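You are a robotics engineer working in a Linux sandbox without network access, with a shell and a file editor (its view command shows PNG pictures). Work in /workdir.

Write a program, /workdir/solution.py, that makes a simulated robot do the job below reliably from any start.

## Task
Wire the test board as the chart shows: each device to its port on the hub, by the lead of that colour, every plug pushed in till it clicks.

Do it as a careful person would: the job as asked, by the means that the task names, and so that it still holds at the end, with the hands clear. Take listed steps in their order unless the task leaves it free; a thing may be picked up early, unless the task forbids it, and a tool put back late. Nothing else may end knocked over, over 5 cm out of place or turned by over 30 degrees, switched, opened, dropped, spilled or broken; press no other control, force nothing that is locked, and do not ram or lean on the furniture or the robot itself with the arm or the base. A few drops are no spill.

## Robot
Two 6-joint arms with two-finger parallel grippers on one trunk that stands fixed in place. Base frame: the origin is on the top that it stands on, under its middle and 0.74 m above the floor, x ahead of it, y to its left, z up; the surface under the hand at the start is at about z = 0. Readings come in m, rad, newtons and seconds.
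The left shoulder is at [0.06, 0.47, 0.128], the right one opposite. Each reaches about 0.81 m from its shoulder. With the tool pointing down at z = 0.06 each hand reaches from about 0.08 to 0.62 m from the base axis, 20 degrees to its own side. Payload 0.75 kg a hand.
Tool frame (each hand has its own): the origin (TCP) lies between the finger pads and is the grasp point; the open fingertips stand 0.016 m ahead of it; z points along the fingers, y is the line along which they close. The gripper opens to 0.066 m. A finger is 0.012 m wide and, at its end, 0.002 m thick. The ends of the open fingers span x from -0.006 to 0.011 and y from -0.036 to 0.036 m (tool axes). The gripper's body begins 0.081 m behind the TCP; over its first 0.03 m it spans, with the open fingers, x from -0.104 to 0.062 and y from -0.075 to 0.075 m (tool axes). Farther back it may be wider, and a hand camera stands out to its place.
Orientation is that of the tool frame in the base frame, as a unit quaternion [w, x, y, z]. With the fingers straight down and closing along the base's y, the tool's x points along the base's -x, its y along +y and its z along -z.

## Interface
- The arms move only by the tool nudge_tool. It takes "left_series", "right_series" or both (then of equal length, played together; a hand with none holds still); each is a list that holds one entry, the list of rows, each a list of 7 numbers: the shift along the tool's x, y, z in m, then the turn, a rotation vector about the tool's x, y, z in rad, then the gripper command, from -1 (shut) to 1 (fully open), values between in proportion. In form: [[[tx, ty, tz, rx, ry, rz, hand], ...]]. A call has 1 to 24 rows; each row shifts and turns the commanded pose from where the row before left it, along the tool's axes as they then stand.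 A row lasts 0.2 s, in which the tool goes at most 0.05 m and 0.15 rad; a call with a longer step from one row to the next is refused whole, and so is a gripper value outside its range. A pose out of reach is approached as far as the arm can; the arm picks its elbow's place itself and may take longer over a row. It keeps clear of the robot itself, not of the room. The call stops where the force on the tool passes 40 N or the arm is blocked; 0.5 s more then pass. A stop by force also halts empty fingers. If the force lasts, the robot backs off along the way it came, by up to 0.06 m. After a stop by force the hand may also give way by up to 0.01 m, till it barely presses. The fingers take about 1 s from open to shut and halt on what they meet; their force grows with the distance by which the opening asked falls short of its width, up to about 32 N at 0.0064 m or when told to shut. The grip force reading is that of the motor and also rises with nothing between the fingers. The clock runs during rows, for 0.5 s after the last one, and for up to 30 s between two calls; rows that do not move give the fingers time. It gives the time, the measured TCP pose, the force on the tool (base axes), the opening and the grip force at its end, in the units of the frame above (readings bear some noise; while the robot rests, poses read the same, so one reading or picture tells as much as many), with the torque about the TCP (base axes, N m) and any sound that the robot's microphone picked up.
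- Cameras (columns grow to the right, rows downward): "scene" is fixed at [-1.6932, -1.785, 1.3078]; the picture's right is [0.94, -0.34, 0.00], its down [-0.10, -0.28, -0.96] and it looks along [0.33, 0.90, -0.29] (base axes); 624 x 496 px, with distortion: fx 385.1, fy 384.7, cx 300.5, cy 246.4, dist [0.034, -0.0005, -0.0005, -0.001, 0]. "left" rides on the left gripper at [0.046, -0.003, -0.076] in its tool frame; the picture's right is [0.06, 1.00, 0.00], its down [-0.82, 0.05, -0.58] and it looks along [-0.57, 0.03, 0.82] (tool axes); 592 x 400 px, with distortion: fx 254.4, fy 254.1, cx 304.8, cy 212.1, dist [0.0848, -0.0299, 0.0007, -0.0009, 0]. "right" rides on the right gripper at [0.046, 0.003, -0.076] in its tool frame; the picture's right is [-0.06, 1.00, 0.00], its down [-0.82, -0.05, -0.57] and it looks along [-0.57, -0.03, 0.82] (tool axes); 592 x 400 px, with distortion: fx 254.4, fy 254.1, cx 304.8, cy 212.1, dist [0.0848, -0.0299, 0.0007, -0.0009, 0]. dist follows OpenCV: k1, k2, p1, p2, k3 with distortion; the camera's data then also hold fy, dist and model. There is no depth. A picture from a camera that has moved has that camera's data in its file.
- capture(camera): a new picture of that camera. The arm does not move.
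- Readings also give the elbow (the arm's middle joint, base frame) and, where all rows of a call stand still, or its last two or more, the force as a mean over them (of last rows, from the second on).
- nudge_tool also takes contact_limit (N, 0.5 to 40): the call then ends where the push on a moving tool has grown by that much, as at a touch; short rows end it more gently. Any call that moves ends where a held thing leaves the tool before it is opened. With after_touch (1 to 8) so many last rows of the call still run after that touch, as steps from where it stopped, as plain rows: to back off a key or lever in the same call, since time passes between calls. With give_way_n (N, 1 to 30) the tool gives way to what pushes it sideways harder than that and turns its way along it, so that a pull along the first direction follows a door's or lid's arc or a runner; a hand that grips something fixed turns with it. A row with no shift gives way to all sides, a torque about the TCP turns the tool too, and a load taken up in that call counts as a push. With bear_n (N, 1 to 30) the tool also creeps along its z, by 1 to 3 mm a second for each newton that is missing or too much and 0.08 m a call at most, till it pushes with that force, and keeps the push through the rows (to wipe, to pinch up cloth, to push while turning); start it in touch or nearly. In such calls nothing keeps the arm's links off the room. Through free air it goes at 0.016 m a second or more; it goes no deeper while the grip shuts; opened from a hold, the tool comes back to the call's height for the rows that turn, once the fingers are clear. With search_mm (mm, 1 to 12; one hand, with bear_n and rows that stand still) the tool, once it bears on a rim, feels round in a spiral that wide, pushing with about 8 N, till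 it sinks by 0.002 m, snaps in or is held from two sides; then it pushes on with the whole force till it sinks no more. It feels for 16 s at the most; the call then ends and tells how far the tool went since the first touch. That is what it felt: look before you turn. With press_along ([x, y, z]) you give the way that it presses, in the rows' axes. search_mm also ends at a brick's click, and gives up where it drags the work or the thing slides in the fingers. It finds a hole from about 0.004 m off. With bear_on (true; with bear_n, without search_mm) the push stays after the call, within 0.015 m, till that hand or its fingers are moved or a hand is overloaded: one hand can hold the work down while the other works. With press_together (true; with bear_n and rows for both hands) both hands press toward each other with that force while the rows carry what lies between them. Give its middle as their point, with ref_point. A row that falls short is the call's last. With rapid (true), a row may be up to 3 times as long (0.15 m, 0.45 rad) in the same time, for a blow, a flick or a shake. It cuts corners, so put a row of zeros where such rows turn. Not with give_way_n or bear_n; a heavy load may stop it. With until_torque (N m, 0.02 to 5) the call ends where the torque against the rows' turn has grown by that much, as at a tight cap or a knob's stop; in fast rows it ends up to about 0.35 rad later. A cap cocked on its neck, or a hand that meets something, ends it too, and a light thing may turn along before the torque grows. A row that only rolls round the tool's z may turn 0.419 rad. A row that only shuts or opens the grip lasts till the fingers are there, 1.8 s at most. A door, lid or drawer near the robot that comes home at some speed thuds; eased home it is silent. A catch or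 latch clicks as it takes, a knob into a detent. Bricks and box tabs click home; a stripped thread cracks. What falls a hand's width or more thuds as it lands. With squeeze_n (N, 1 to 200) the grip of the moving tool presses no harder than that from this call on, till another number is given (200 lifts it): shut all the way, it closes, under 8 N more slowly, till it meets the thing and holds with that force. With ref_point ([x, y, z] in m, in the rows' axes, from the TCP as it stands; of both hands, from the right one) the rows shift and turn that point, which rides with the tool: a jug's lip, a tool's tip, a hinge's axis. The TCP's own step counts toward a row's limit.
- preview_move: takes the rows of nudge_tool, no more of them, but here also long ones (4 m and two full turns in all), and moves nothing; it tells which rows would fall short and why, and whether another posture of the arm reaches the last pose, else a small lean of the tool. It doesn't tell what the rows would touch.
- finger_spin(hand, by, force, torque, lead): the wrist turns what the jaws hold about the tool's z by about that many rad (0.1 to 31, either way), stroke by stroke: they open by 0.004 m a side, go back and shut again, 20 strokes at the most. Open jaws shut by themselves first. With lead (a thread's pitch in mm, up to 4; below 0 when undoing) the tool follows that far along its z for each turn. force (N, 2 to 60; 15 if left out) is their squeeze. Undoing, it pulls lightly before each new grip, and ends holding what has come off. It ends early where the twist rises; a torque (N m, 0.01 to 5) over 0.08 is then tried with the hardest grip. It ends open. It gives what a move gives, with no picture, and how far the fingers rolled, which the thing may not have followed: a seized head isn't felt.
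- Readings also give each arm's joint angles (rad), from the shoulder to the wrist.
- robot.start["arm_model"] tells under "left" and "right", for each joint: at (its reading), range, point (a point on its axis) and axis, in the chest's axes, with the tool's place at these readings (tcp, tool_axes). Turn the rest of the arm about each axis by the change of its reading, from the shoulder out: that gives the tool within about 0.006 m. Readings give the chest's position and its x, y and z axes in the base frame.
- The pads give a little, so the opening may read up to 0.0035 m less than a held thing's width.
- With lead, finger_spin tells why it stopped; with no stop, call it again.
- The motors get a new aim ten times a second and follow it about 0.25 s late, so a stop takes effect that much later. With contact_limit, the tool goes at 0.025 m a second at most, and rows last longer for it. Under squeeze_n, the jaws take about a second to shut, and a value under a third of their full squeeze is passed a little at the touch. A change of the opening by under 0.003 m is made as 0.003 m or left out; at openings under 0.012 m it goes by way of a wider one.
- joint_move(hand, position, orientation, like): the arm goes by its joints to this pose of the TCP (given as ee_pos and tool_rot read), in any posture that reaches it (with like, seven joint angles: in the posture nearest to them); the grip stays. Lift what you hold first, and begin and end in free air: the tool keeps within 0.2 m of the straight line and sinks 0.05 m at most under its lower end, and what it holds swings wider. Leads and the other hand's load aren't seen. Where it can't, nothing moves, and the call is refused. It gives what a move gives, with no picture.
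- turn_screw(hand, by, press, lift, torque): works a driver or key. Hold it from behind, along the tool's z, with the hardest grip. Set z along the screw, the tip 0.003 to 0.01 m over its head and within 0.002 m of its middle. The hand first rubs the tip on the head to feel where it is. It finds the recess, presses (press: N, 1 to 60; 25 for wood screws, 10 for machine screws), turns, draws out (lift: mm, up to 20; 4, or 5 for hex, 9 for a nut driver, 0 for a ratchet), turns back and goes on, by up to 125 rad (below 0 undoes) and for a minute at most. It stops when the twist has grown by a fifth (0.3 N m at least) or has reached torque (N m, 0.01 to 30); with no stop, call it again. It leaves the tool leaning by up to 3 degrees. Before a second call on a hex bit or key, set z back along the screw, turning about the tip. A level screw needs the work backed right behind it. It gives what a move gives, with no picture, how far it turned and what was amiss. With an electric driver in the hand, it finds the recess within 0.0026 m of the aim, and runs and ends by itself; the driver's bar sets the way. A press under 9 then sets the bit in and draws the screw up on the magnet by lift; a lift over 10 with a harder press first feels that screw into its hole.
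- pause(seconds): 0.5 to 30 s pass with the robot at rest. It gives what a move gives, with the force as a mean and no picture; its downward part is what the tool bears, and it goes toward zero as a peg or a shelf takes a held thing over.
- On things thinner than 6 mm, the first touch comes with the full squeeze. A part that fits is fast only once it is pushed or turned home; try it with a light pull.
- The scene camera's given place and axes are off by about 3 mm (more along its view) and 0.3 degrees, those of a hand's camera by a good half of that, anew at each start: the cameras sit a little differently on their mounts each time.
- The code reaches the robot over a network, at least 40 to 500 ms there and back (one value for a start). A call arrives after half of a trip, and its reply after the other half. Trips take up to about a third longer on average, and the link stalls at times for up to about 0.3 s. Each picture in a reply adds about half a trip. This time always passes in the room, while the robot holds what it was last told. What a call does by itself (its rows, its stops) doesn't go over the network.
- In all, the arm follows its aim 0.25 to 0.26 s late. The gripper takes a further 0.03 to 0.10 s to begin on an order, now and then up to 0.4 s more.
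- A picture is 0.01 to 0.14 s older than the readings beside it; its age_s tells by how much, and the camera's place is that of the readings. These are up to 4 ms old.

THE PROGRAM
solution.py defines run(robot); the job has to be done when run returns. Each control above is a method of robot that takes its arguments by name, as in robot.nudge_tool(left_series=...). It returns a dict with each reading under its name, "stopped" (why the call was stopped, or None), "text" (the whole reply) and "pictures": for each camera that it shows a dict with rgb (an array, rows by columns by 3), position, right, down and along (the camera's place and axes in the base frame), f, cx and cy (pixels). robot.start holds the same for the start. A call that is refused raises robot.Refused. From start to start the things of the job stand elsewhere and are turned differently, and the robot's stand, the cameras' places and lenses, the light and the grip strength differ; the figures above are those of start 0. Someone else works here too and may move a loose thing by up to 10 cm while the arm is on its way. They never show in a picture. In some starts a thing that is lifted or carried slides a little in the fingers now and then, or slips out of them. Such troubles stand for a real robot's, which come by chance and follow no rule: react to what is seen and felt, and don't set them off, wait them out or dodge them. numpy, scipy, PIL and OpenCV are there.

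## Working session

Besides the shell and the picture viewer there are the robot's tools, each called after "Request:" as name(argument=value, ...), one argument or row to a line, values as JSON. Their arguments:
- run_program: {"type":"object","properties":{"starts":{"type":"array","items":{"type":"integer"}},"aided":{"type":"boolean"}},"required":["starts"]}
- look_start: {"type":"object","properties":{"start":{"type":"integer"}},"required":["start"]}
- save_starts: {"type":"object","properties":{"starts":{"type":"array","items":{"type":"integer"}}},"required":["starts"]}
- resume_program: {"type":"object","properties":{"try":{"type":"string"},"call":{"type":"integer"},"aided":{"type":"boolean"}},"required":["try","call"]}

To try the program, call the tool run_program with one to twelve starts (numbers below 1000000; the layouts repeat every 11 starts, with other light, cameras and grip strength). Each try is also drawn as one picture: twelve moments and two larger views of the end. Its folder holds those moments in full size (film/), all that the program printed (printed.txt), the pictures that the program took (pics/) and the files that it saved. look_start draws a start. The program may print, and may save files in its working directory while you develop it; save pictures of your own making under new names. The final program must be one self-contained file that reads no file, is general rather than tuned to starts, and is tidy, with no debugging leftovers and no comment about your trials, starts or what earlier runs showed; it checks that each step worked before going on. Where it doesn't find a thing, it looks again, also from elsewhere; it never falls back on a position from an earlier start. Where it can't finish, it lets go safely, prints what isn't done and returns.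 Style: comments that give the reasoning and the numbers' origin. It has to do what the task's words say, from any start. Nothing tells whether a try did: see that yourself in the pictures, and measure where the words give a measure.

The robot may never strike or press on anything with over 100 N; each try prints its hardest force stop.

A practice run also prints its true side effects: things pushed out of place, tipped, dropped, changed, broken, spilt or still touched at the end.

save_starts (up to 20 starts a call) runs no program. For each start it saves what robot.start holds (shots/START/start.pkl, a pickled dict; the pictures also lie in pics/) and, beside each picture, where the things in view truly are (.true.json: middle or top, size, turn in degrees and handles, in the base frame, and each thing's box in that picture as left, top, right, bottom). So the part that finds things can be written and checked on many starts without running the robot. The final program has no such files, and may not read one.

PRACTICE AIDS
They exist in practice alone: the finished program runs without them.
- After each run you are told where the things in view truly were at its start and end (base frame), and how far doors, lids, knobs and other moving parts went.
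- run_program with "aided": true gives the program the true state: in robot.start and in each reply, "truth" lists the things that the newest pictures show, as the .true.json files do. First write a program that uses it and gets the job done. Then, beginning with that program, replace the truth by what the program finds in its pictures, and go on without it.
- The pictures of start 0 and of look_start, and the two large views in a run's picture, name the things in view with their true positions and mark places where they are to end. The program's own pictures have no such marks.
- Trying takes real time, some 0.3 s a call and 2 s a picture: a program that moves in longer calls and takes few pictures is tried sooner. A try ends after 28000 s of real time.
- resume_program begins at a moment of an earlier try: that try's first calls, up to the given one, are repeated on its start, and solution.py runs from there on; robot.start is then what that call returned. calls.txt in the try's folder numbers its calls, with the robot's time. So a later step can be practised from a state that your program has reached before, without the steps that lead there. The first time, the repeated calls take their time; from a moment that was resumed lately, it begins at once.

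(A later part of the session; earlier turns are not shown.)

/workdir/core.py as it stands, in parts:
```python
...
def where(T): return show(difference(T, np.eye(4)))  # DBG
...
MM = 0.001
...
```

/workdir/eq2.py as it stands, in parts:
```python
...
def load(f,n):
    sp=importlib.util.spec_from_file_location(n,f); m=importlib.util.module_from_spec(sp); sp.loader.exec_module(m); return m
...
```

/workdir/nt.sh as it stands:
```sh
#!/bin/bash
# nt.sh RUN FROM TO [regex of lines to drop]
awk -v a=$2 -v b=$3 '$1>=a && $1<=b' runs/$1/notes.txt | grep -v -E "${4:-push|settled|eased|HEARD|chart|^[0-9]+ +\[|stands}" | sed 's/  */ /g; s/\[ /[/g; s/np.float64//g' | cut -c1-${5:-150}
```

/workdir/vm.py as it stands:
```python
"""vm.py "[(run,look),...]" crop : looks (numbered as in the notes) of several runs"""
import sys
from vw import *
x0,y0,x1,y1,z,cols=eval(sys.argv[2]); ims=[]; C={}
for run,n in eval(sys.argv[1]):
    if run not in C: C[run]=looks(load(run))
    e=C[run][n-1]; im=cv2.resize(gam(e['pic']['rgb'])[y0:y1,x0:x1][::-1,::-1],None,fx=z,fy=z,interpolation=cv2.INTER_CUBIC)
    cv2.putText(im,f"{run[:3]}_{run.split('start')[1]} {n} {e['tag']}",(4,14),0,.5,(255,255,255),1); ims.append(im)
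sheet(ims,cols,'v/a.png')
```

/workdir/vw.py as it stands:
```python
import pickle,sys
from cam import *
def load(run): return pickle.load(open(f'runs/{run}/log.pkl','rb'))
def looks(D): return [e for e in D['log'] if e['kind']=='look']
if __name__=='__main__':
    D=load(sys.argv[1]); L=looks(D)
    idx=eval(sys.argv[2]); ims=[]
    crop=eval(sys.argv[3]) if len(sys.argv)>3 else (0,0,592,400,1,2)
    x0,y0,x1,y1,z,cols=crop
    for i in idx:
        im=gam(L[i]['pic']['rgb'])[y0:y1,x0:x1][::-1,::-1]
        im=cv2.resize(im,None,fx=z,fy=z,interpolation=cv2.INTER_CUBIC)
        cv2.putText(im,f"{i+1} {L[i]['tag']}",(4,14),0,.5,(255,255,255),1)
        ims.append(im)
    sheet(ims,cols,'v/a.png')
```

Request:
run_program(
  starts=[55,56,57,58,59,60,61,62,63,64,65],
  aided=true,
)

```text
start 55: the program ran to its end; ended at 1029 s after 514 calls; force stops 0; side effects: none; picture: runs/039_start55/film.png
truly, at the start (base frame, m): red lead middle [0.204, 0.33, 0.003]; red plug middle [0.302, 0.359, 0.007], turned -91.0 degrees; red plug middle [0.3, 0.297, 0.007], turned -91.0 degrees; yellow lead middle [0.091, 0.145, 0.003]; yellow plug middle [0.18, 0.197, 0.007], turned -77.0 degrees; yellow plug middle [0.194, 0.136, 0.007], turned -77.0 degrees; blue lead middle [0.206, 0.113, 0.003]; blue plug middle [0.3, 0.17, 0.007], turned -97.0 degrees; blue plug middle [0.292, 0.108, 0.007], turned -97.0 degrees; purple lead middle [0.117, -0.026, 0.003]; purple plug middle [0.219, -0.042, 0.007], turned -116.0 degrees; purple plug middle [0.192, -0.098, 0.007], turned -116.0 degrees; white lead middle [0.205, -0.144, 0.003]; white plug middle [0.284, -0.072, 0.007], turned -77.0 degrees; white plug middle [0.298, -0.132, 0.007], turned -77.0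 degrees; orange lead middle [0.16, -0.324, 0.003]
truly, at the end (base frame, m): red lead middle [0.254, 0.212, 0.028]; red plug middle [0.331, 0.33, 0.04], turned -90.0 degrees; red plug middle [0.331, 0.119, 0.04], turned -90.0 degrees; yellow lead middle [0.25, 0.151, 0.022]; yellow plug middle [0.333, 0.252, 0.04], turned -89.0 degrees; yellow plug middle [0.333, 0.051, 0.04], turned -90.0 degrees; blue lead middle [0.262, 0.104, 0.031]; blue plug middle [0.333, 0.182, 0.04], turned -90.0 degrees; blue plug middle [0.333, 0.085, 0.04], turned -90.0 degrees; purple lead middle [0.253, -0.125, 0.027]; purple plug middle [0.333, -0.017, 0.04], turned -90.0 degrees; purple plug middle [0.333, -0.182, 0.04], turned -90.0 degrees; white lead middle [0.246, -0.165, 0.023]; white plug middle [0.331, -0.085, 0.04], turned -90.0 degrees; white plug middle [0.331, -0.252, 0.04], turned -90.0 degrees; orange lead middle [0.249, -0.221, 0.028]
All leads are plugged in as the chart shows. {'=====': 19, 'FAILED': 1, 'STOPPED': 4, 'rescue': 3, 'SLID': 1, 'pop': 1, 'look front': 15, 'snap': 13, 'put down': 4}

start 56: the program ran to its end; ended at 1296 s after 697 calls; force stops 3, the hardest at 52 N; side effects: none; picture: runs/039_start56/film.png
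truly, at the start (base frame, m): red lead middle [0.053, 0.274, 0.003]; purple lead middle [0.123, -0.039, 0.003]; purple plug middle [0.218, -0.079, 0.007], turned -95.0 degrees; white lead middle [0.052, -0.21, 0.003]; white plug middle [0.15, -0.184, 0.007], turned -93.0 degrees; white plug middle [0.147, -0.246, 0.007], turned -93.0 degrees; wiring chart middle [0.515, -0.134, 0.133], turned -91.0 degrees
truly, at the end (base frame, m): red lead middle [0.2, 0.227, 0.026]; red plug middle [0.281, 0.33, 0.04], turned -89.0 degrees; yellow lead middle [0.198, 0.152, 0.028]; yellow plug middle [0.283, 0.252, 0.04], turned -90.0 degrees; blue lead middle [0.209, 0.099, 0.022]; blue plug middle [0.283, 0.182, 0.04], turned -90.0 degrees; purple lead middle [0.192, -0.11, 0.032]; purple plug middle [0.283, -0.182, 0.04], turned -90.0 degrees; white lead middle [0.196, -0.175, 0.019]; white plug middle [0.281, -0.085, 0.04], turned -90.0 degrees; white plug middle [0.281, -0.252, 0.04], turned -90.0 degrees; orange lead middle [0.204, -0.226, 0.022]; orange plug middle [0.281, -0.119, 0.04], turned -90.0 degrees; orange plug middle [0.281, -0.323, 0.04], turned -93.0 degrees; wiring chart middle [0.515, -0.134, 0.133], turned -91.0 degrees
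All leads are plugged in as the chart shows. {'=====': 20, 'FAILED': 4, 'STOPPED': 3, 'rescue': 2, 'pop': 2, 'look front': 14, 'snap': 14, 'put down': 4, 'tow ': 1}

start 57: the program ran to its end; ended at 757 s after 322 calls; force stops 0; side effects: none; picture: runs/039_start57/film.png
truly, at the start (base frame, m): red plug middle [0.258, 0.374, 0.007], turned -77.0 degrees; red plug middle [0.277, 0.314, 0.007], turned -81.0 degrees; yellow lead middle [0.166, 0.284, 0.004]; yellow plug middle [0.267, 0.255, 0.007], turned -119.0 degrees; yellow plug middle [0.231, 0.208, 0.007], turned -122.0 degrees; blue lead middle [0.242, 0.178, 0.003]; blue plug middle [0.344, 0.213, 0.007], turned -116.0 degrees; blue plug middle [0.317, 0.157, 0.007], turned -116.0 degrees; purple lead middle [0.205, -0.047, 0.003]; purple plug middle [0.3, -0.007, 0.007], turned -85.0 degrees; purple plug middle [0.305, -0.069, 0.007], turned -85.0 degrees; white lead middle [0.174, -0.128, 0.003]; white plug middle [0.273, -0.105, 0.007], turned -94.0 degrees; white plug middle [0.268, -0.167, 0.007], turned -94.0 degrees; orange lead middle [0.185, -0.228, 0.003]; orange plug middle [0.285, -0.248, 0.007], turned -119.0 degrees
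truly, at the end (base frame, m): red lead middle [0.3, 0.275, 0.027]; red plug middle [0.381, 0.38, 0.04], turned -89.0 degrees; yellow lead middle [0.299, 0.203, 0.025]; yellow plug middle [0.383, 0.302, 0.04], turned -90.0 degrees; blue lead middle [0.302, 0.15, 0.022]; blue plug middle [0.383, 0.232, 0.04], turned -90.0 degrees; purple lead middle [0.294, -0.05, 0.021]; purple plug middle [0.383, 0.033, 0.04], turned -90.0 degrees; purple plug middle [0.383, -0.132, 0.04], turned -90.0 degrees; white lead middle [0.294, -0.119, 0.023]; white plug middle [0.381, -0.035, 0.04], turned -90.0 degrees; white plug middle [0.381, -0.202, 0.04], turned -90.0 degrees; orange lead middle [0.301, -0.172, 0.021]; orange plug middle [0.381, -0.07, 0.04], turned -88.0 degrees; orange plug middle [0.381, -0.274, 0.04], turned -90.0 degrees
All leads are plugged in as the chart shows. {'=====': 14, 'rescue': 3, 'look front': 12, 'snap': 12, 'put down': 2}

start 58: the program ran to its end; ended at 1681 s after 862 calls; force stops 1, the hardest at 40 N; side effects: none; picture: runs/039_start58/film.png
truly, at the start (base frame, m): yellow lead middle [0.13, 0.079, 0.003]; yellow plug middle [0.22, 0.131, 0.007], turned -77.0 degrees; yellow plug middle [0.233, 0.07, 0.007], turned -77.0 degrees; blue lead middle [0.121, -0.022, 0.003]; blue plug middle [0.215, 0.02, 0.007], turned -83.0 degrees; blue plug middle [0.223, -0.041, 0.007], turned -83.0 degrees; purple lead middle [0.125, -0.117, 0.003]; purple plug middle [0.228, -0.123, 0.007], turned -111.0 degrees; purple plug middle [0.206, -0.181, 0.007], turned -111.0 degrees; white lead middle [0.137, -0.307, 0.003]; white plug middle [0.231, -0.282, 0.007], turned -93.0 degrees; white plug middle [0.228, -0.344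, 0.007], turned -93.0 degrees; orange lead middle [-0.026, -0.318, 0.003]; orange plug middle [0.069, -0.352, 0.007], turned -92.0 degrees; wiring chart middle [0.522, -0.162, 0.133], turned -89.0 degrees
truly, at the end (base frame, m): red lead middle [0.201, 0.124, 0.028]; red plug middle [0.281, 0.23, 0.04], turned -89.0 degrees; yellow lead middle [0.2, 0.055, 0.026]; yellow plug middle [0.283, 0.152, 0.04], turned -90.0 degrees; yellow plug middle [0.283, -0.049, 0.04], turned -90.0 degrees; blue lead middle [0.188, 0.036, 0.02]; blue plug middle [0.283, 0.082, 0.04], turned -90.0 degrees; blue plug middle [0.283, -0.015, 0.04], turned -90.0 degrees; purple lead middle [0.193, -0.201, 0.025]; purple plug middle [0.283, -0.117, 0.04], turned -90.0 degrees; purple plug middle [0.283, -0.282, 0.04], turned -90.0 degrees; white lead middle [0.193, -0.267, 0.027]; white plug middle [0.281, -0.186, 0.04], turned -89.0 degrees; white plug middle [0.28, -0.351, 0.04], turned -92.0 degrees; orange lead middle [0.201, -0.318, 0.023]; orange plug middle [0.281, -0.219, 0.04], turned -90.0 degrees
All leads are plugged in as the chart shows. {'=====': 24, 'FAILED': 7, 'STOPPED': 13, 'rescue': 1, 'SLID': 1, 'pop': 2, 'look front': 16, 'snap': 14, 'put down': 10, 'tow ': 1}

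start 59: the program ran to its end; ended at 778 s after 319 calls; force stops 0; side effects: none; picture: runs/039_start59/film.png
truly, at the start (base frame, m): red lead middle [0.355, 0.307, 0.003]; red plug middle [0.456, 0.321, 0.007], turned -100.0 degrees; red plug middle [0.445, 0.26, 0.007], turned -100.0 degrees; yellow lead middle [0.255, 0.152, 0.003]; yellow plug middle [0.356, 0.175, 0.007], turned -95.0 degrees; yellow plug middle [0.351, 0.113, 0.007], turned -95.0 degrees; blue lead middle [0.249, -0.014, 0.004]; blue plug middle [0.348, 0.014, 0.007], turned -92.0 degrees; blue plug middle [0.347, -0.048, 0.007], turned -92.0 degrees; purple lead middle [0.35, -0.038, 0.003]; purple plug middle [0.448, -0.005, 0.007], turned -89.0 degrees; purple plug middle [0.449, -0.067, 0.007], turned -89.0 degrees; white lead middle [0.263, -0.172, 0.003]; white plug middle [0.361, -0.198, 0.007], turned -123.0 degrees; white plug middle [0.328, -0.25, 0.007], turned -123.0 degrees; orange lead middle [0.281, -0.373, 0.003]
truly, at the end (base frame, m): red lead middle [0.401, 0.175, 0.023]; red plug middle [0.481, 0.28, 0.04], turned -90.0 degrees; yellow lead middle [0.4, 0.103, 0.021]; yellow plug middle [0.483, 0.202, 0.04], turned -90.0 degrees; yellow plug middle [0.483, 0.001, 0.04], turned -90.0 degrees; blue lead middle [0.387, 0.084, 0.023]; blue plug middle [0.483, 0.132, 0.04], turned -90.0 degrees; purple lead middle [0.393, -0.149, 0.022]; purple plug middle [0.483, -0.067, 0.04], turned -90.0 degrees; purple plug middle [0.483, -0.232, 0.04], turned -90.0 degrees; white lead middle [0.394, -0.218, 0.021]; white plug middle [0.481, -0.135, 0.04], turned -90.0 degrees; white plug middle [0.481, -0.302, 0.04], turned -90.0 degrees; orange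 lead middle [0.4, -0.271, 0.022]; orange plug middle [0.481, -0.169, 0.04], turned -89.0 degrees; orange plug middle [0.481, -0.374, 0.04], turned -90.0 degrees
All leads are plugged in as the chart shows. {'=====': 12, 'look front': 12, 'snap': 12}

start 60: the program ran to its end; ended at 710 s after 353 calls; force stops 0; side effects: none; picture: runs/039_start60/film.png
truly, at the start (base frame, m): red lead middle [0.137, 0.321, 0.003]; red plug middle [0.221, 0.378, 0.007], turned -74.0 degrees; red plug middle [0.238, 0.318, 0.007], turned -74.0 degrees; yellow lead middle [0.158, 0.205, 0.003]; yellow plug middle [0.25, 0.251, 0.007], turned -81.0 degrees; yellow plug middle [0.26, 0.19, 0.007], turned -81.0 degrees; blue lead middle [0.155, 0.083, 0.003]; blue plug middle [0.25, 0.121, 0.007], turned -85.0 degrees; blue plug middle [0.255, 0.059, 0.007], turned -85.0 degrees; purple lead middle [0.12, -0.039, 0.003]; purple plug middle [0.219, -0.011, 0.007], turned -92.0 degrees; purple plug middle [0.218, -0.073, 0.007], turned -92.0 degrees; white lead middle [0.155, -0.172, 0.003]; white plug middle [0.245, -0.123, 0.007], turned -79.0 degrees; white plug middle [0.256, -0.184, 0.007], turned -79.0 degrees; orange lead middle [0.137, -0.288, 0.003]
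truly, at the end (base frame, m): red lead middle [0.251, 0.275, 0.024]; red plug middle [0.331, 0.38, 0.04], turned -89.0 degrees; red plug middle [0.331, 0.169, 0.04], turned -90.0 degrees; yellow lead middle [0.25, 0.202, 0.021]; yellow plug middle [0.333, 0.302, 0.04], turned -90.0 degrees; yellow plug middle [0.333, 0.101, 0.04], turned -90.0 degrees; blue lead middle [0.237, 0.184, 0.022]; blue plug middle [0.333, 0.232, 0.04], turned -90.0 degrees; blue plug middle [0.333, 0.135, 0.04], turned -90.0 degrees; purple lead middle [0.243, -0.046, 0.026]; purple plug middle [0.333, 0.033, 0.04], turned -90.0 degrees; purple plug middle [0.333, -0.132, 0.04], turned -90.0 degrees; white lead middle [0.244, -0.118, 0.021]; white plug middle [0.331, -0.035, 0.04], turned -90.0 degrees; white plug middle [0.331, -0.202, 0.04], turned -90.0 degrees; orange lead middle [0.249, -0.171, 0.026]
All leads are plugged in as the chart shows. {'=====': 13, 'rescue': 1, 'look front': 12, 'snap': 12, 'put down': 1}

start 61: the program ran to its end; ended at 766 s after 350 calls; force stops 0; side effects: none; picture: runs/039_start61/film.png
truly, at the start (base frame, m): red lead middle [0.341, 0.274, 0.003]; red plug middle [0.428, 0.326, 0.007], turned -77.0 degrees; red plug middle [0.443, 0.266, 0.007], turned -77.0 degrees; yellow lead middle [0.338, 0.165, 0.003]; yellow plug middle [0.441, 0.179, 0.007], turned -100.0 degrees; yellow plug middle [0.43, 0.118, 0.007], turned -100.0 degrees; blue lead middle [0.333, -0.015, 0.003]; blue plug middle [0.411, 0.054, 0.007], turned -66.0 degrees; blue plug middle [0.436, -0.003, 0.007], turned -66.0 degrees; purple lead middle [0.268, -0.125, 0.003]; purple plug middle [0.367, -0.097, 0.007], turned -92.0 degrees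; purple plug middle [0.365, -0.159, 0.007], turned -92.0 degrees; white lead middle [0.332, -0.198, 0.003]; white plug middle [0.437, -0.202, 0.007], turned -117.0 degrees; white plug middle [0.409, -0.258, 0.007], turned -117.0 degrees; orange lead middle [0.311, -0.382, 0.003]
truly, at the end (base frame, m): red lead middle [0.4, 0.175, 0.029]; red plug middle [0.481, 0.28, 0.04], turned -90.0 degrees; yellow lead middle [0.398, 0.102, 0.027]; yellow plug middle [0.483, 0.202, 0.04], turned -90.0 degrees; blue lead middle [0.388, 0.084, 0.021]; blue plug middle [0.483, 0.132, 0.04], turned -90.0 degrees; purple lead middle [0.392, -0.15, 0.026]; purple plug middle [0.483, -0.232, 0.04], turned -90.0 degrees; white lead middle [0.397, -0.232, 0.023]; white plug middle [0.481, -0.135, 0.04], turned -90.0 degrees; white plug middle [0.481, -0.302, 0.04], turned -90.0 degrees; orange lead middle [0.4, -0.264, 0.026]; orange plug middle [0.481, -0.374, 0.04], turned -91.0 degrees
All leads are plugged in as the chart shows. {'=====': 13, 'look front': 12, 'snap': 12, 'put down': 1}

start 62: the program ran to its end; ended at 903 s after 384 calls; force stops 0; side effects: none; picture: runs/039_start62/film.png
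truly, at the start (base frame, m): blue plug middle [0.236, 0.083, 0.007], turned -91.0 degrees; blue plug middle [0.236, 0.021, 0.007], turned -91.0 degrees; purple lead middle [0.187, -0.055, 0.003]; purple plug middle [0.287, -0.029, 0.007], turned -93.0 degrees; purple plug middle [0.284, -0.091, 0.007], turned -93.0 degrees; white lead middle [0.081, -0.233, 0.003]; orange lead middle [0.127, -0.245, 0.004]; orange plug middle [0.225, -0.268, 0.007], turned -121.0 degrees; orange plug middle [0.194, -0.322, 0.007], turned -121.0 degrees; wiring chart middle [0.565, -0.016, 0.133], turned -90.0 degrees
truly, at the end (base frame, m): red lead middle [0.25, 0.225, 0.029]; red plug middle [0.331, 0.33, 0.04], turned -90.0 degrees; yellow lead middle [0.249, 0.152, 0.024]; yellow plug middle [0.333, 0.252, 0.04], turned -90.0 degrees; blue plug middle [0.333, 0.182, 0.04], turned -90.0 degrees; purple lead middle [0.243, -0.099, 0.022]; purple plug middle [0.333, -0.182, 0.04], turned -90.0 degrees; white lead middle [0.26, -0.187, 0.028]; white plug middle [0.331, -0.252, 0.041], turned -90.0 degrees; white plug middle [0.331, -0.085, 0.04], turned -90.0 degrees; orange lead middle [0.25, -0.222, 0.026]; orange plug middle [0.331, -0.119, 0.04], turned -89.0 degrees; orange plug middle [0.331, -0.324, 0.04], turned -90.0 degrees
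All leads are plugged in as the chart shows. {'=====': 16, 'rescue': 4, 'SLID': 1, 'look front': 13, 'snap': 12, 'put down': 4}

start 63: the program ran to its end; ended at 775 s after 326 calls; force stops 0; side effects: none; picture: runs/039_start63/film.png
truly, at the start (base frame, m): red lead middle [0.253, 0.33, 0.003]; red plug middle [0.353, 0.346, 0.007], turned -99.0 degrees; red plug middle [0.344, 0.284, 0.007], turned -99.0 degrees; yellow plug middle [0.248, 0.199, 0.007], turned -109.0 degrees; yellow plug middle [0.227, 0.14, 0.007], turned -109.0 degrees; blue lead middle [0.195, 0.042, 0.003]; blue plug middle [0.295, 0.068, 0.007], turned -93.0 degrees; blue plug middle [0.292, 0.006, 0.007], turned -92.0 degrees; purple lead middle [0.228, -0.052, 0.003]; purple plug middle [0.331, -0.041, 0.007], turned -102.0 degrees; purple plug middle [0.318, -0.102, 0.007], turned -102.0 degrees; white lead middle [0.142, -0.172, 0.003]; orange lead middle [0.23, -0.228, 0.003]; orange plug middle [0.336, -0.212, 0.007], turned -121.0 degrees; orange plug middle [0.304, -0.265, 0.007], turned -121.0 degrees; wiring chart middle [0.641, 0.041, 0.133], turned -90.0 degrees
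truly, at the end (base frame, m): red lead middle [0.3, 0.225, 0.027]; red plug middle [0.381, 0.33, 0.04], turned -90.0 degrees; yellow lead middle [0.3, 0.152, 0.022]; yellow plug middle [0.383, 0.252, 0.04], turned -90.0 degrees; blue plug middle [0.383, 0.182, 0.04], turned -90.0 degrees; purple lead middle [0.294, -0.099, 0.02]; white lead middle [0.293, -0.167, 0.025]; white plug middle [0.381, -0.085, 0.04], turned -90.0 degrees; orange lead middle [0.304, -0.23, 0.025]; orange plug middle [0.381, -0.119, 0.04], turned -90.0 degrees; orange plug middle [0.381, -0.324, 0.04], turned -90.0 degrees
All leads are plugged in as the chart shows. {'=====': 13, 'look front': 12, 'snap': 12, 'put down': 1}

start 64: the program ran to its end; ended at 946 s after 437 calls; force stops 0; side effects: none; picture: runs/039_start64/film.png
truly, at the start (base frame, m): red lead middle [0.283, 0.356, 0.003]; red plug middle [0.376, 0.397, 0.007], turned -85.0 degrees; red plug middle [0.382, 0.335, 0.007], turned -84.0 degrees; yellow lead middle [0.226, 0.167, 0.003]; yellow plug middle [0.327, 0.19, 0.007], turned -95.0 degrees; yellow plug middle [0.322, 0.128, 0.007], turned -95.0 degrees; blue lead middle [0.298, 0.151, 0.004]; blue plug middle [0.401, 0.165, 0.007], turned -101.0 degrees; blue plug middle [0.389, 0.104, 0.007], turned -101.0 degrees; purple lead middle [0.234, -0.038, 0.003]; purple plug middle [0.337, -0.03, 0.007], turned -103.0 degrees; purple plug middle [0.324, -0.09, 0.007], turned -103.0 degrees; white lead middle [0.252, -0.212, 0.003]; white plug middle [0.339, -0.16, 0.007], turned -77.0 degrees; white plug middle [0.353, -0.22, 0.007], turned -77.0 degrees; orange lead middle [0.303, -0.396, 0.003]
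truly, at the end (base frame, m): red lead middle [0.35, 0.227, 0.026]; red plug middle [0.431, 0.33, 0.04], turned -90.0 degrees; red plug middle [0.431, 0.12, 0.04], turned -92.0 degrees; yellow lead middle [0.349, 0.151, 0.023]; yellow plug middle [0.433, 0.252, 0.04], turned -90.0 degrees; yellow plug middle [0.433, 0.051, 0.04], turned -90.0 degrees; blue lead middle [0.338, 0.132, 0.02]; blue plug middle [0.433, 0.182, 0.04], turned -90.0 degrees; blue plug middle [0.433, 0.085, 0.04], turned -90.0 degrees; purple lead middle [0.344, -0.099, 0.022]; purple plug middle [0.433, -0.017, 0.04], turned -90.0 degrees; purple plug middle [0.433, -0.182, 0.04], turned -91.0 degrees; white lead middle [0.343, -0.167, 0.022]; white plug middle [0.431, -0.085, 0.04], turned -90.0 degrees; white plug middle [0.431, -0.252, 0.04], turned -91.0 degrees; orange lead middle [0.349, -0.22, 0.026]
All leads are plugged in as the chart shows. {'=====': 20, 'FAILED': 6, 'STOPPED': 2, 'rescue': 1, 'pop': 1, 'look front': 13, 'snap': 13, 'put down': 1}

start 65: the program ran to its end; ended at 974 s after 452 calls; force stops 0; side effects: none; picture: runs/039_start65/film.png
truly, at the start (base frame, m): red lead middle [0.205, 0.238, 0.003]; red plug middle [0.306, 0.247, 0.007], turned -103.0 degrees; red plug middle [0.293, 0.187, 0.007], turned -103.0 degrees; yellow lead middle [0.191, 0.107, 0.003]; yellow plug middle [0.293, 0.125, 0.007], turned -97.0 degrees; yellow plug middle [0.285, 0.063, 0.007], turned -97.0 degrees; blue lead middle [0.17, -0.009, 0.003]; blue plug middle [0.27, 0.018, 0.007], turned -92.0 degrees; blue plug middle [0.267, -0.044, 0.007], turned -92.0 degrees; purple lead middle [0.222, -0.128, 0.003]; purple plug middle [0.317, -0.089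, 0.007], turned -86.0 degrees; purple plug middle [0.322, -0.151, 0.007], turned -85.0 degrees; white lead middle [0.259, -0.257, 0.003]; white plug middle [0.357, -0.23, 0.007], turned -93.0 degrees; white plug middle [0.354, -0.292, 0.007], turned -93.0 degrees; orange lead middle [0.267, -0.513, 0.003]
truly, at the end (base frame, m): red lead middle [0.301, 0.125, 0.024]; red plug middle [0.381, 0.23, 0.04], turned -90.0 degrees; yellow lead middle [0.3, 0.053, 0.021]; yellow plug middle [0.383, 0.152, 0.04], turned -90.0 degrees; blue plug middle [0.383, 0.082, 0.04], turned -90.0 degrees; purple lead middle [0.294, -0.204, 0.023]; purple plug middle [0.383, -0.282, 0.04], turned -90.0 degrees; white lead middle [0.294, -0.267, 0.021]; white plug middle [0.381, -0.185, 0.04], turned -90.0 degrees; white plug middle [0.381, -0.352, 0.04], turned -90.0 degrees; orange lead middle [0.298, -0.322, 0.028]; orange plug middle [0.381, -0.219, 0.04], turned -89.0 degrees; orange plug middle [0.38, -0.424, 0.04], turned -90.0 degrees
All leads are plugged in as the chart shows. {'=====': 18, 'rescue': 6, 'pop': 1, 'look front': 13, 'snap': 13, 'put down': 5}
```

```bash
cd /workdir && for s in 55 56 58 64 65; do echo "## $s"; grep -E "=====|plan|put down|tow |FAILED|pop|STOPPED|SLID|INSPECTED|pinched| back | grip" runs/039_start$s/notes.txt | sed 's/  */ /g; s/\[ /[/g; s/np.float64//g' | awk '/=====/{if(bad)printf "%s",buf; buf="";bad=0} {buf=buf substr($0,1,125) "\n"} /FAILED|pop|STOPPED/{bad=1} END{if(bad)printf "%s",buf}'; done
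```

```text
## 55
53 ===== blue 1 [-46. 110.1 6.5 0.8 -0.3 -24.1] 17:20:54
54 plan rescue left [28. 0. 25. 38. 0.] clutter 0.13 plain 0.44 bend 1.75
55 plan rescue left [28. -9. 25. 38. 0.] clutter 0.08 plain 0.32 bend 1.75
55 grip 0.0141 [-2.3 -5.5 20.4 33.6 -148.1 -7.8]
55 back 0 [0.14, 0.34, 0.49, 0.43, 0.2]
55 put down [-130. 70. 7.] 0.3 
55 HEARD pop
59 ===== blue 1 [-97.1 113.6 16.3 2.5 22.4 64.7] 17:22:23
60 FAILED ('blue',) the plug is no longer where it was
69 ===== blue 1 [-112.5 45.4 11.9 -11.7 30.7 -46.8] 17:25:07
70 plan left [4. 2. 0. 21. 0.] clutter 0.0 plain 0.09 bend 1.54
70 pinched 0.0185
70 grip 0.0141 [3.2 -0.5 14.5 -7. -151.4 -31.5]
70 back 0 [0.0, 0.01, 0.06, 0.06, 0.07]
71 STOPPED stopped in row 6 (left hand): the arm was blocked; the commanded pose is now the measured one [-13.1 85.3 50.3]
81 INSPECTED {'POWER': (3.1)} open {'battery'} unsure {'POWER', 'battery'}
87 ===== again red POWER 3.13558479579522
88 plan left [12. -1. 0. 21. 0.] clutter 0.0 plain 0.02 bend 1.75
88 grip 0.0141 [1. -0.2 12.7 -1. -167.9 -10.2]
88 STOPPED stopped in row 9 (left hand): the arm was blocked; the commanded pose is now the measured one [-12.2 118.5 48.8]
88 STOPPED stopped in row 10 (left hand): the arm was blocked; the commanded pose is now the measured one [-11.2 118.2 49.6]
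88 STOPPED stopped in row 4 (left hand): the arm was blocked; the commanded pose is now the measured one [-11. 118.2 49.5]
94 INSPECTED {} open set() unsure set()
## 56
22 ===== red battery [-187.3 218.2 6.8 -0.6 0. 34. ] 17:11:28
23 plan left [4. 2. 0. 21. 0.] clutter 0.02 plain 0.14 bend 2.4
23 FAILED ('red',) the fingers did not get down beside the plug
23 STOPPED stopped in row 2 (left hand): the force on the tool passed its limit at 52 N (the readings are from after the stop
23 FAILED ('red',) stopped in row 2 (left hand): the force on the tool passed its limit at 52 N (the readings are from after 
50 ===== orange LAMP [-80.5 -157.8 6.7 -0.6 -0.3 19.1] 17:25:29
51 plan right [20. -1. 0. 21. 0.] clutter 0.11 plain 0.16 bend 1.9
51 STOPPED stopped in row 1 (right hand): the force on the tool passed its limit at 40 N (the readings are from after the sto
51 FAILED ('orange',) stopped in row 1 (right hand): the force on the tool passed its limit at 40 N (the readings are from af
56 ===== orange lamp [-41.4 -202.7 6.3 1.2 -0.8 -31.7] 17:28:33
57 plan rescue right [28. -9. 25. 38. 0.] clutter 0.17 plain 0.28 bend 2.6
58 plan rescue right [28. -19. 25. 38. 0.] clutter 0.13 plain 0.27 bend 2.6
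58 grip 0.0106 [-11.8 -7.7 22.5 33.1 -147.6 -6.9]
58 put down [-90. -282.9 7. ] 1.4 hooked
58 HEARD pop
58 STOPPED stopped in row 8 (right hand): the force on the tool passed its limit at 42 N (the readings are from after the sto
58 FAILED ('orange',) stopped in row 8 (right hand): the force on the tool passed its limit at 42 N (the readings are from af
60 ===== orange lamp [-56.7 -246. 6.8 1. -0.4 -54.2] 17:29:42
61 plan right [36. -9. 0. 28. 0.] clutter 0.07 plain 0.48 bend 2.67
61 grip 0.0141 [-1.6 0.4 22.1 -0.2 -143.6 -0. ]
61 put down [-90. -286.3 7. ] 0.78 hooked
61 HEARD pop
## 58
28 STOPPED None [-260.8 102.7 176.8]
28 FAILED ('orange',) the arm can't get there
38 STOPPED None [-263.4 101.4 178.7]
38 FAILED ('orange',) the arm can't get there
48 STOPPED None [-261.5 102.5 174.8]
48 FAILED ('orange',) the arm can't get there
58 STOPPED None [-264.5 97.5 177.3]
58 FAILED ('orange',) the arm can't get there
104 ===== blue 1 [-73.8 58.5 6.6 -0.6 0.4 4.8] 17:37:54
105 plan right [36. 2. 0. 28. 0.] clutter 0.19 plain 0.34 bend 1.54
105 grip 0.0138 [6.9 0.5 15.3 -0. -143.8 0.5]
105 put down [-90. 21.8 7. ] 0.7 hooked
105 HEARD pop
125 ===== yellow 2 [-33.6 71. 6.9 -0.9 -0.1 -9.9] 17:44:14
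126 plan rescue right [12. -19. 0. 28. 0.] clutter 0.22 plain 0.28 bend 1.53
126 grip 0.0139 [-15.4 -2.3 19.8 -0.1 -167.7 0.5]
126 put down [-90. 49.8 7. ] 1.64 hooked
126 HEARD pop
126 STOPPED stopped in row 6 (right hand): the force on the tool passed its limit at 40 N (the readings are from after the st
126 FAILED ('yellow',) stopped in row 6 (right hand): the force on the tool passed its limit at 40 N (the readings are from a
130 STOPPED None [-262.5 105.1 177.8]
130 FAILED ('yellow',) the arm can't get there
134 STOPPED None [-264.2 100.1 181.2]
134 FAILED ('yellow',) the arm can't get there
155 ===== blue 1 [-124.9 26.7 6.6 1.6 0. -48.5] 17:49:49
156 plan right [12. -1. 0. 28. 0.] clutter 0.0 plain 0.0 bend 1.36
156 grip 0.0139 [0.8 0.5 12.6 -0.4 -167.3 -0.2]
156 back 0 [0.0, 0.0, 0.0, 0.0, 0.12]
157 STOPPED stopped in row 6 (right hand): the arm was blocked; the commanded pose is now the measured one [-20.3 85.5 53.2]
157 STOPPED stopped in row 11 (right hand): the arm was blocked; the commanded pose is now the measured one [-19.3 85.6 52.4]
157 STOPPED stopped in row 11 (right hand): the arm was blocked; the commanded pose is now the measured one [-19.1 85.6 52.4]
157 STOPPED stopped in row 6 (right hand): the arm was blocked; the commanded pose is now the measured one [-14.3 85.5 51.5]
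158 ===== yellow 2 [-119.8 76.4 6.9 1.7 0.3 -32.5] 17:51:17
159 plan right [12. -1. 0. 28. 0.] clutter 0.0 plain 0.0 bend 1.53
159 grip 0.0139 [1.1 -0.3 12.6 -0.1 -167.5 -0.1]
159 back 0 [0.0, 0.0, 0.0, 0.0, 0.04]
160 STOPPED stopped in row 6 (right hand): the arm was blocked; the commanded pose is now the measured one [-17.2 51.3 51.4]
160 STOPPED stopped in row 10 (right hand): the arm was blocked; the commanded pose is now the measured one [-12.1 51.1 50.3]
166 INSPECTED {} open set() unsure set()
## 64
23 ===== purple 4 [-108.9 -29.2 6.5 1.7 -0.4 -12.2] 17:07:29
24 plan right [12. -1. 0. 28. 0.] clutter 0.0 plain 0.0 bend 0.84
24 grip 0.014 [2.3 0.5 13.1 -0.2 -166.6 1.3]
24 back 0 [0.0, 0.0, 0.0, 0.0, 0.0]
25 STOPPED stopped in row 11 (right hand): the arm was blocked; the commanded pose is now the measured one [-18.2 -18.3 52.3]
25 STOPPED stopped in row 12 (right hand): the arm was blocked; the commanded pose is now the measured one [-14.1 -19. 53.5]
43 ===== white USB [-95.3 -158.3 12.1 14.9 9.1 41.7] 17:15:45
44 FAILED ('white',) the plug is no longer where it was
49 ===== white USB [-98.4 -156.7 6.9 -0.1 -0. 41.2] 17:16:33
50 FAILED ('white',) the plug is no longer where it was
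53 ===== white USB [-96. -157.8 9.8 17. 6.5 41.7] 17:17:09
54 FAILED ('white',) the plug is no longer where it was
57 ===== white USB [-95. -157.8 10.9 13.2 10.3 42.3] 17:17:37
58 plan right [28. -9. 0. 28. 0.] clutter 0.24 plain 0.47 bend 1.47
58 grip 0.0 [-0.8 1.2 22.7 0.4 -135.8 1.6]
58 FAILED ('white',) the fingers closed on nothing
59 ===== white USB [-95. -157.8 10.9 13.2 10.3 42.3] 17:18:01
60 plan rescue right [20. -32. 0. 28. 0.] clutter 0.15 plain 0.45 bend 1.37
60 grip 0.0 [-24.7 0. 30.7 -0. -147.9 0.7]
60 FAILED ('white',) the fingers closed on nothing
83 ===== white USB [-94.7 -153.8 7. 0. -0.2 43.2] 17:24:21
84 FAILED ('white',) the plug is no longer where it was
85 ===== white USB [-98.4 -156.8 6.8 -0. 0.4 40.7] 17:24:37
86 plan right [36. -9. 0. 28. 0.] clutter 0.19 plain 0.36 bend 1.56
86 grip 0.014 [0.8 -0.9 22.3 0.1 -143.4 -0.4]
86 put down [-190. -216. 7.] 1.64 hooked
86 HEARD pop
## 65
34 ===== white camera [-40.4 -192.7 6.8 0.1 0.2 -3.4] 17:15:01
35 plan rescue right [28. -9. 25. 38. 0.] clutter 0.12 plain 0.37 bend 2.43
36 plan rescue right [28. -9. 25. 38. 0.] clutter 0.07 plain 0.27 bend 2.43
36 grip 0.0139 [-1.9 -4.5 20.5 32.5 -148.2 -8.5]
36 put down [-90. -209.8 7. ] 0.89 hooked
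36 HEARD pop
```

```bash
cd /workdir && python vm.py "[('039_start'+r,n+k) for r,n in (('58',104),('58',125),('56',56),('56',60),('65',34),('55',53),('64',85)) for k in (0,1)]" "(130,0,460,260,0.95,4)"; ./nt.sh 039_start58 16 31 "push|eased|settled|stands|wider|look|held|again" 130 | head -30
```

```text
16 seen yellow [-77. 230.7 6.6 -0.2 13. ] 0.98 [-63.4 170.1 6.6 0.4 13.5] 0.99
16 seen blue [-81. 120.2 6.6 1. 7.1] 0.99 [-73.6 58.4 6.4 -2. 5.2] 0.97
16 seen purple [-90.1 -80.3 6.6 -1.2 -22.1] 0.98 [-68. -22.1 6.7 -1.1 -22. ] 0.97
17 seen yellow [-77. 230.5 6.5 -0.3 12.1] 0.95 [-63.4 169.8 6.5 0.1 12.5] 0.98
17 seen blue [-81. 119.9 6.5 -0.3 7.7] 0.98
18 seen red [-157.8 347. 6.8 -0.2 3.2] 1.00 [-154.6 284.7 6.6 -1. 1.5] 1.00
19 seen blue [-73.7 58.8 6.7 0. 7.6] 0.98
19 seen purple [-89.8 -79.7 6.4 2.5 -19.4] 0.75 [-68. -22. 6.6 0.8 -20.6] 0.95
19 seen white [-66.6 -244. 6.6 -0.2 -4.3] 1.00 [-63.1 -182. 6.7 -0.1 -4. ] 1.00
20 seen white [-66.7 -244. 6.7 0.2 -2.7] 0.85 [-63.1 -182.1 6.7 -0. -3.1] 0.97
21 seen orange [-222.9 -190.1 6.7 -0.8 -2.9] 0.92
21 seen purple [-90.1 -79.9 6.7 1.2 -17.1] 0.77 [-68.2 -22. 6.7 0.3 -18.8] 0.94
21 seen white [-62.9 -182.1 6.8 0.1 -4.6] 1.00
22 seen purple [-90.3 -79.8 6.8 0.3 -17.2] 0.90 [-68.2 -22. 6.9 -0.1 -18.6] 0.96
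22 seen white [-66.2 -243.9 6.9 0.5 -4.8] 0.99 [-63.1 -182.2 6.9 -0.2 -6. ] 0.91
23 seen white [-66. -243.7 6.9 0.3 -0.7] 0.80 [-62.8 -182.1 6.9 -0.3 -2.1] 1.00
24 seen white [-67.6 -244.1 6.4 -0. -2.3] 0.77
25 seen yellow [-77. 230.6 6.7 -0.2 13.3] 0.97 [-63.4 170.1 6.7 0.5 13.3] 0.96
25 seen blue [-81. 120.3 6.5 1.6 7.5] 0.97 [-73.6 58.5 6.4 -1.7 5.4] 1.00
25 seen purple [-90.1 -80.3 6.6 -1. -22. ] 0.95 [-68. -22.1 6.7 -1. -22.1] 0.96
26 seen yellow [-76.9 230.6 6.5 -0.2 12.4] 0.95 [-63.4 169.8 6.5 0. 12.3] 0.95
26 seen blue [-81.1 120. 6.4 -0.3 6.9] 0.97
27 seen red [-157.9 347. 6.7 0.2 3.1] 1.00 [-154.6 284.8 6.5 -1.4 1. ] 1.00
28 seen red [-158.2 347.3 6.6 0.5 3.1] 1.00 [-155.1 285.3 6.7 0.4 3.3] 1.00
28 seen yellow [-63.5 170. 6.9 -0.4 13.1] 0.99
28 seen blue [-81.4 120.1 6.8 -0.2 6.5] 1.00 [-73.8 58.3 6.8 -0.9 4.6] 0.97
28 STOPPED None [-260.8 102.7 176.8]
28 FAILED ('orange',) the arm can't get there
29 seen blue [-73.7 58.7 6.8 -0.1 7.8] 0.97
29 seen purple [-89.7 -79.7 6.4 3. -18.2] 0.80 [-67.9 -22. 6.5 1. -20.4] 0.89
```

View /workdir/v/a.png

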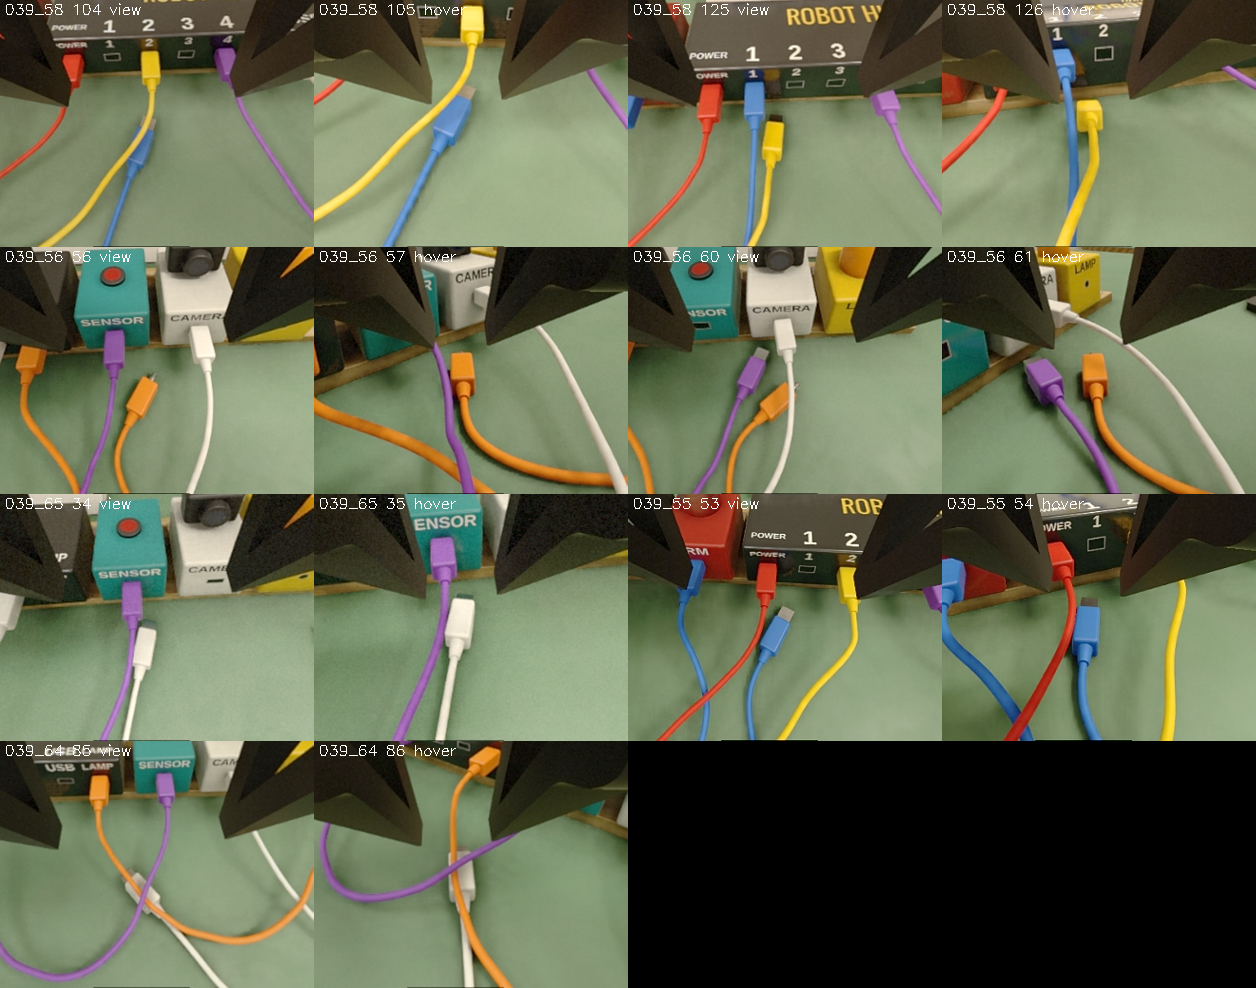

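```bash
cd /workdir && python - <<'EOF'
import pickle,numpy as np
np.set_printoptions(precision=3,suppress=True)
D=pickle.load(open('runs/039_start58/log.pkl','rb')); n=0
for e in D['log']:
    if e['kind']=='move' and 'out of reach' in e['reply']['text']:
        print(e['hand'],e['command'][:3,3],e['command'][:3,2],e['reply'][e['hand']+'_ee_pos'],e['reply'][e['hand']+'_joint angles']); 
        if n==0: print(e['reply']['text'][:500])
        n+=1
EOF
```

```text
left [-0.025  0.011  0.181] [ 0.091  0.034 -0.995] [0.0435, 0.0125, 0.1805] [1.651, 0.379, 0.0, 1.213, -0.101, 1.595, 1.571]
time: 227.3
left_ee_pos: [0.0435, 0.0125, 0.1805]
left_tool_rot: [0.052, 0.04, 0.998, 0.02]
left_ft_force: [6.3, 12.4, -2.4]
left_ft_torque: [-0.32, 0.47, -0.34]
left_finger_gap: 0.066
left_grasp_force: 0.1
left_joint angles: [1.651, 0.379, 0.0, 1.213, -0.101, 1.595, 1.571]
left_elbow: [0.0469, 0.3041, 0.385]
left hand out of reach, approached as far as the arm can: row 3 (row 3: the arm would meet the robot's body; short by 0.019 m and 0.0 rad)
right_ee_pos: [0.2404, -0.3616, 0.2475]
right_tool
left [-0.024  0.011  0.182] [ 0.095  0.032 -0.995] [0.041, 0.011, 0.1826] [1.648, 0.382, 0.0, 1.199, -0.082, 1.602, 1.56]
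left [-0.025  0.011  0.182] [ 0.094  0.032 -0.995] [0.0428, 0.0122, 0.1789] [1.646, 0.38, 0.0, 1.215, -0.086, 1.592, 1.56]
left [-0.024  0.011  0.182] [ 0.094  0.032 -0.995] [0.0401, 0.0071, 0.1815] [1.649, 0.394, 0.0, 1.182, -0.08, 1.602, 1.571]
left [-0.017  0.007  0.184] [ 0.098  0.028 -0.995] [0.0418, 0.0145, 0.1824] [1.651, 0.368, 0.0, 1.22, -0.091, 1.593, 1.571]
left [-0.025  0.011  0.182] [ 0.092  0.032 -0.995] [0.0402, 0.0096, 0.1859] [1.649, 0.384, 0.0, 1.182, -0.082, 1.611, 1.56]
```

```bash
cd /workdir && ./nt.sh 039_start56 22 25 "push|eased|stands|wider" 190; ./nt.sh 039_start56 50 52 "push|eased|stands|wider" 190;  python - <<'EOF'
import pickle,numpy as np
from core import *
D=pickle.load(open('runs/039_start56/log.pkl','rb')); n=0
for e in D['log']:
    n+=e['kind']=='look'
    if e['kind']=='move' and n in (23,51):
        r=e['reply']; h=e['hand']; print(n,where(e['tool']),'cmd-read',(e['command'][:3,3]-r[h+'_ee_pos'])/MM,r[h+'_ft_force'],r[h+'_finger_gap'],r['stopped'] and r['stopped'][:230])
EOF
python vm.py "[('039_start56',n) for n in (22,23,24,50,51,52)]" "(130,0,460,260,1.1,3)"
```

```text
22 seen red [-187.3 218.2 6.8 -0.6 34. ] 0.94 [-168.9 81.8 6.7 -0.2 -2.1] 1.00
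22 seen yellow [-169.5 199.8 6.7 -0.8 2.9] 0.98 [-163.7 140.3 6.9 0.2 2.4] 0.76
22 seen blue [-92. 149.7 6.7 1.3 -29.1] 0.94
22 ===== red battery [-187.3 218.2 6.8 -0.6 0. 34. ] 17:11:28
23 again [0.2 0.2 -0. -0.7 0.1 0.3] [(1.0)]
23 plan left [4. 2. 0. 21. 0.] clutter 0.02 plain 0.14 bend 2.4
23 settled 0 [1.6 -0.8 -1.2 0.1 -0.1 0.1] [0. -0.8 2.4]
23 settled 2 [1.3 -5. 7.1 -1.2 -0.3 -0. ] [-0.2 5.8 38.5]
23 FAILED ('red',) the fingers did not get down beside the plug
23 STOPPED stopped in row 2 (left hand): the force on the tool passed its limit at 52 N (the readings are from after the stop); the commanded pose is now the measured one [-187.1 216.4 29.9]
23 FAILED ('red',) stopped in row 2 (left hand): the force on the tool passed its limit at 52 N (the readings are from after the stop); the commanded pose is now the measured one
24 seen red [-184.6 212.3 6.4 -0.7 33.1] 1.00 [-168.6 81.8 6.6 -0.2 -2.6] 1.00
24 seen yellow [-163.5 140.3 6.7 -0.2 2.1] 1.00 [-163.9 184.2 6.6 -0.5 -2.1] 0.96
24 seen blue [-92.1 149.5 6.9 0.1 -28.3] 0.75
24 ===== red battery [-184.6 212.3 6.4 -0.7 -0.2 33.1] 17:12:24
25 again [0.2 0.3 -0.1 -0.5 0.7 0.5] [(1.0)]
25 plan left [12. -5. 0. 21. 0.] clutter 0.0 plain 0.09 bend 2.48
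25 settled 1 [1.8 0.3 -0.9 0.1 0.1 0.4] [0.1 -6. -2.8]
25 settled 0 [-0. -0.2 -0.5 -0.1 -0.2 -0.5] [-0.5 -0.5 3.6]
25 grip 0.0141 [-2.9 -0.1 13.2 -0.5 -167. 0. ]
25 back 0 [0.0, 0.0, 0.02, 0.04, 0.12]
50 seen orange [-80.5 -157.8 6.7 -0.6 19.1] 0.94 [-58.5 -215.9 6.5 -0.3 20. ] 1.00
50 ===== orange LAMP [-80.5 -157.8 6.7 -0.6 -0.3 19.1] 17:25:29
51 again [-0.1 0.1 -0.1 -0.1 1.1 1.7] [(0.94)]
51 plan right [20. -1. 0. 21. 0.] clutter 0.11 plain 0.16 bend 1.9
51 settled 1 [0.3 0.9 0.9 0.2 -0.2 0.1] [0.4 1.6 3.4]
51 settled 2 [0.7 -1.6 -0.1 -0.3 -0.2 -0.2] [0.1 -2.8 3.4]
51 STOPPED stopped in row 1 (right hand): the force on the tool passed its limit at 40 N (the readings are from after the stop); the commanded pose is now the measured one [-82.9 -159.2 24.8
51 FAILED ('orange',) stopped in row 1 (right hand): the force on the tool passed its limit at 40 N (the readings are from after the stop); the commanded pose is now the measured one
52 seen orange [-71.4 -152.9 6.7 -0.7 22.1] 0.99 [-58.5 -215.4 6.6 -0.2 17.9] 1.00
52 ===== orange LAMP [-71.4 -152.9 6.7 -0.7 -0.2 22.1] 17:26:59
23 [-190.   215.2   89.   -51.9  168.4    1.9] cmd-read [-1.6  1.1  3.5] [-0.8, -5.4, 0.8] 0.0211 None
23 [-184.2  218.5   36.9  -52.1  168.1    1.9] cmd-read [-3.5  0.7  0.1] [0.0, -0.8, 2.4] 0.0211 None
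23 [-183.6  216.9   29.4  -52.1  168.     1. ] cmd-read [-4.9  3.2 -7.7] [-1.6, 7.5, 29.5] 0.019 None
23 [-183.5  215.7   29.1  -52.   168.3    0.3] cmd-read [ -5.5   6.2 -10.3] [-2.4, 4.4, 33.7] 0.0192 None
23 [-183.6  214.9   29.2  -52.   168.4   -0.1] cmd-read [ -6.8   8.9 -13.5] [-0.2, 5.8, 38.5] 0.0198 None
23 [-187.1  216.4   29.9  -51.8  168.9    0.1] cmd-read [-19.4   2.5 120.5] [-0.6, 0.8, 1.9] 0.0559 stopped in row 2 (left hand): the force on the tool passed its limit at 52 N (the readings are from after the stop); the commanded pose is now the measured one
23 [-194.9  221.6  146.    -0.8  175.     0.4] cmd-read [-3.  -1.7  6.3] [-1.3, 1.1, -3.6] 0.0657 None
51 [-106.3 -166.3   86.7  -28.9  157.6    4.5] cmd-read [ 0.7 -3.1  1.1] [-0.3, 4.6, -1.7] 0.0211 None
51 [ -87.9 -159.    40.7  -29.2  157.2    5.2] cmd-read [-0.8 -5.5 -5.9] [-0.6, 1.1, 3.3] 0.0211 None
51 [ -88.5 -160.    39.6  -28.9  157.4    5.4] cmd-read [-1.4 -4.6 -4. ] [0.4, 1.6, 3.4] 0.0211 None
51 [ -82.1 -158.7   24.8  -28.5  157.4    5.1] cmd-read [-2.3 -5.2 -6.1] [1.0, 0.8, 6.0] 0.0219 None
51 [ -81.7 -158.9   24.4  -28.2  157.3    5.3] cmd-read [-5.4 -2.9 -4.4] [3.1, 1.3, 5.9] 0.0217 None
51 [ -83.  -160.5   23.5  -28.7  157.5    4.6] cmd-read [-4.7  0.5 -2.6] [0.1, -2.8, 3.4] 0.0217 None
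51 [ -82.9 -159.2   24.8  -29.3  157.2    4.8] cmd-read [-4.8 -0.8 -3.8] [0.7, 0.6, 2.1] 0.0177 stopped in row 1 (right hand): the force on the tool passed its limit at 40 N (the readings are from after the stop); the commanded pose is now the measured one
51 [ -83.  -157.6   24.9  -29.3  157.1    5.4] cmd-read [-0.1 -1.6 -0.1] [-0.5, 3.1, 0.9] 0.0276 None
51 [ -92.  -161.9  146.5   -0.   175.2   -0.9] cmd-read [2.2 2.9 2. ] [-3.6, -4.7, -2.4] 0.0655 None
```

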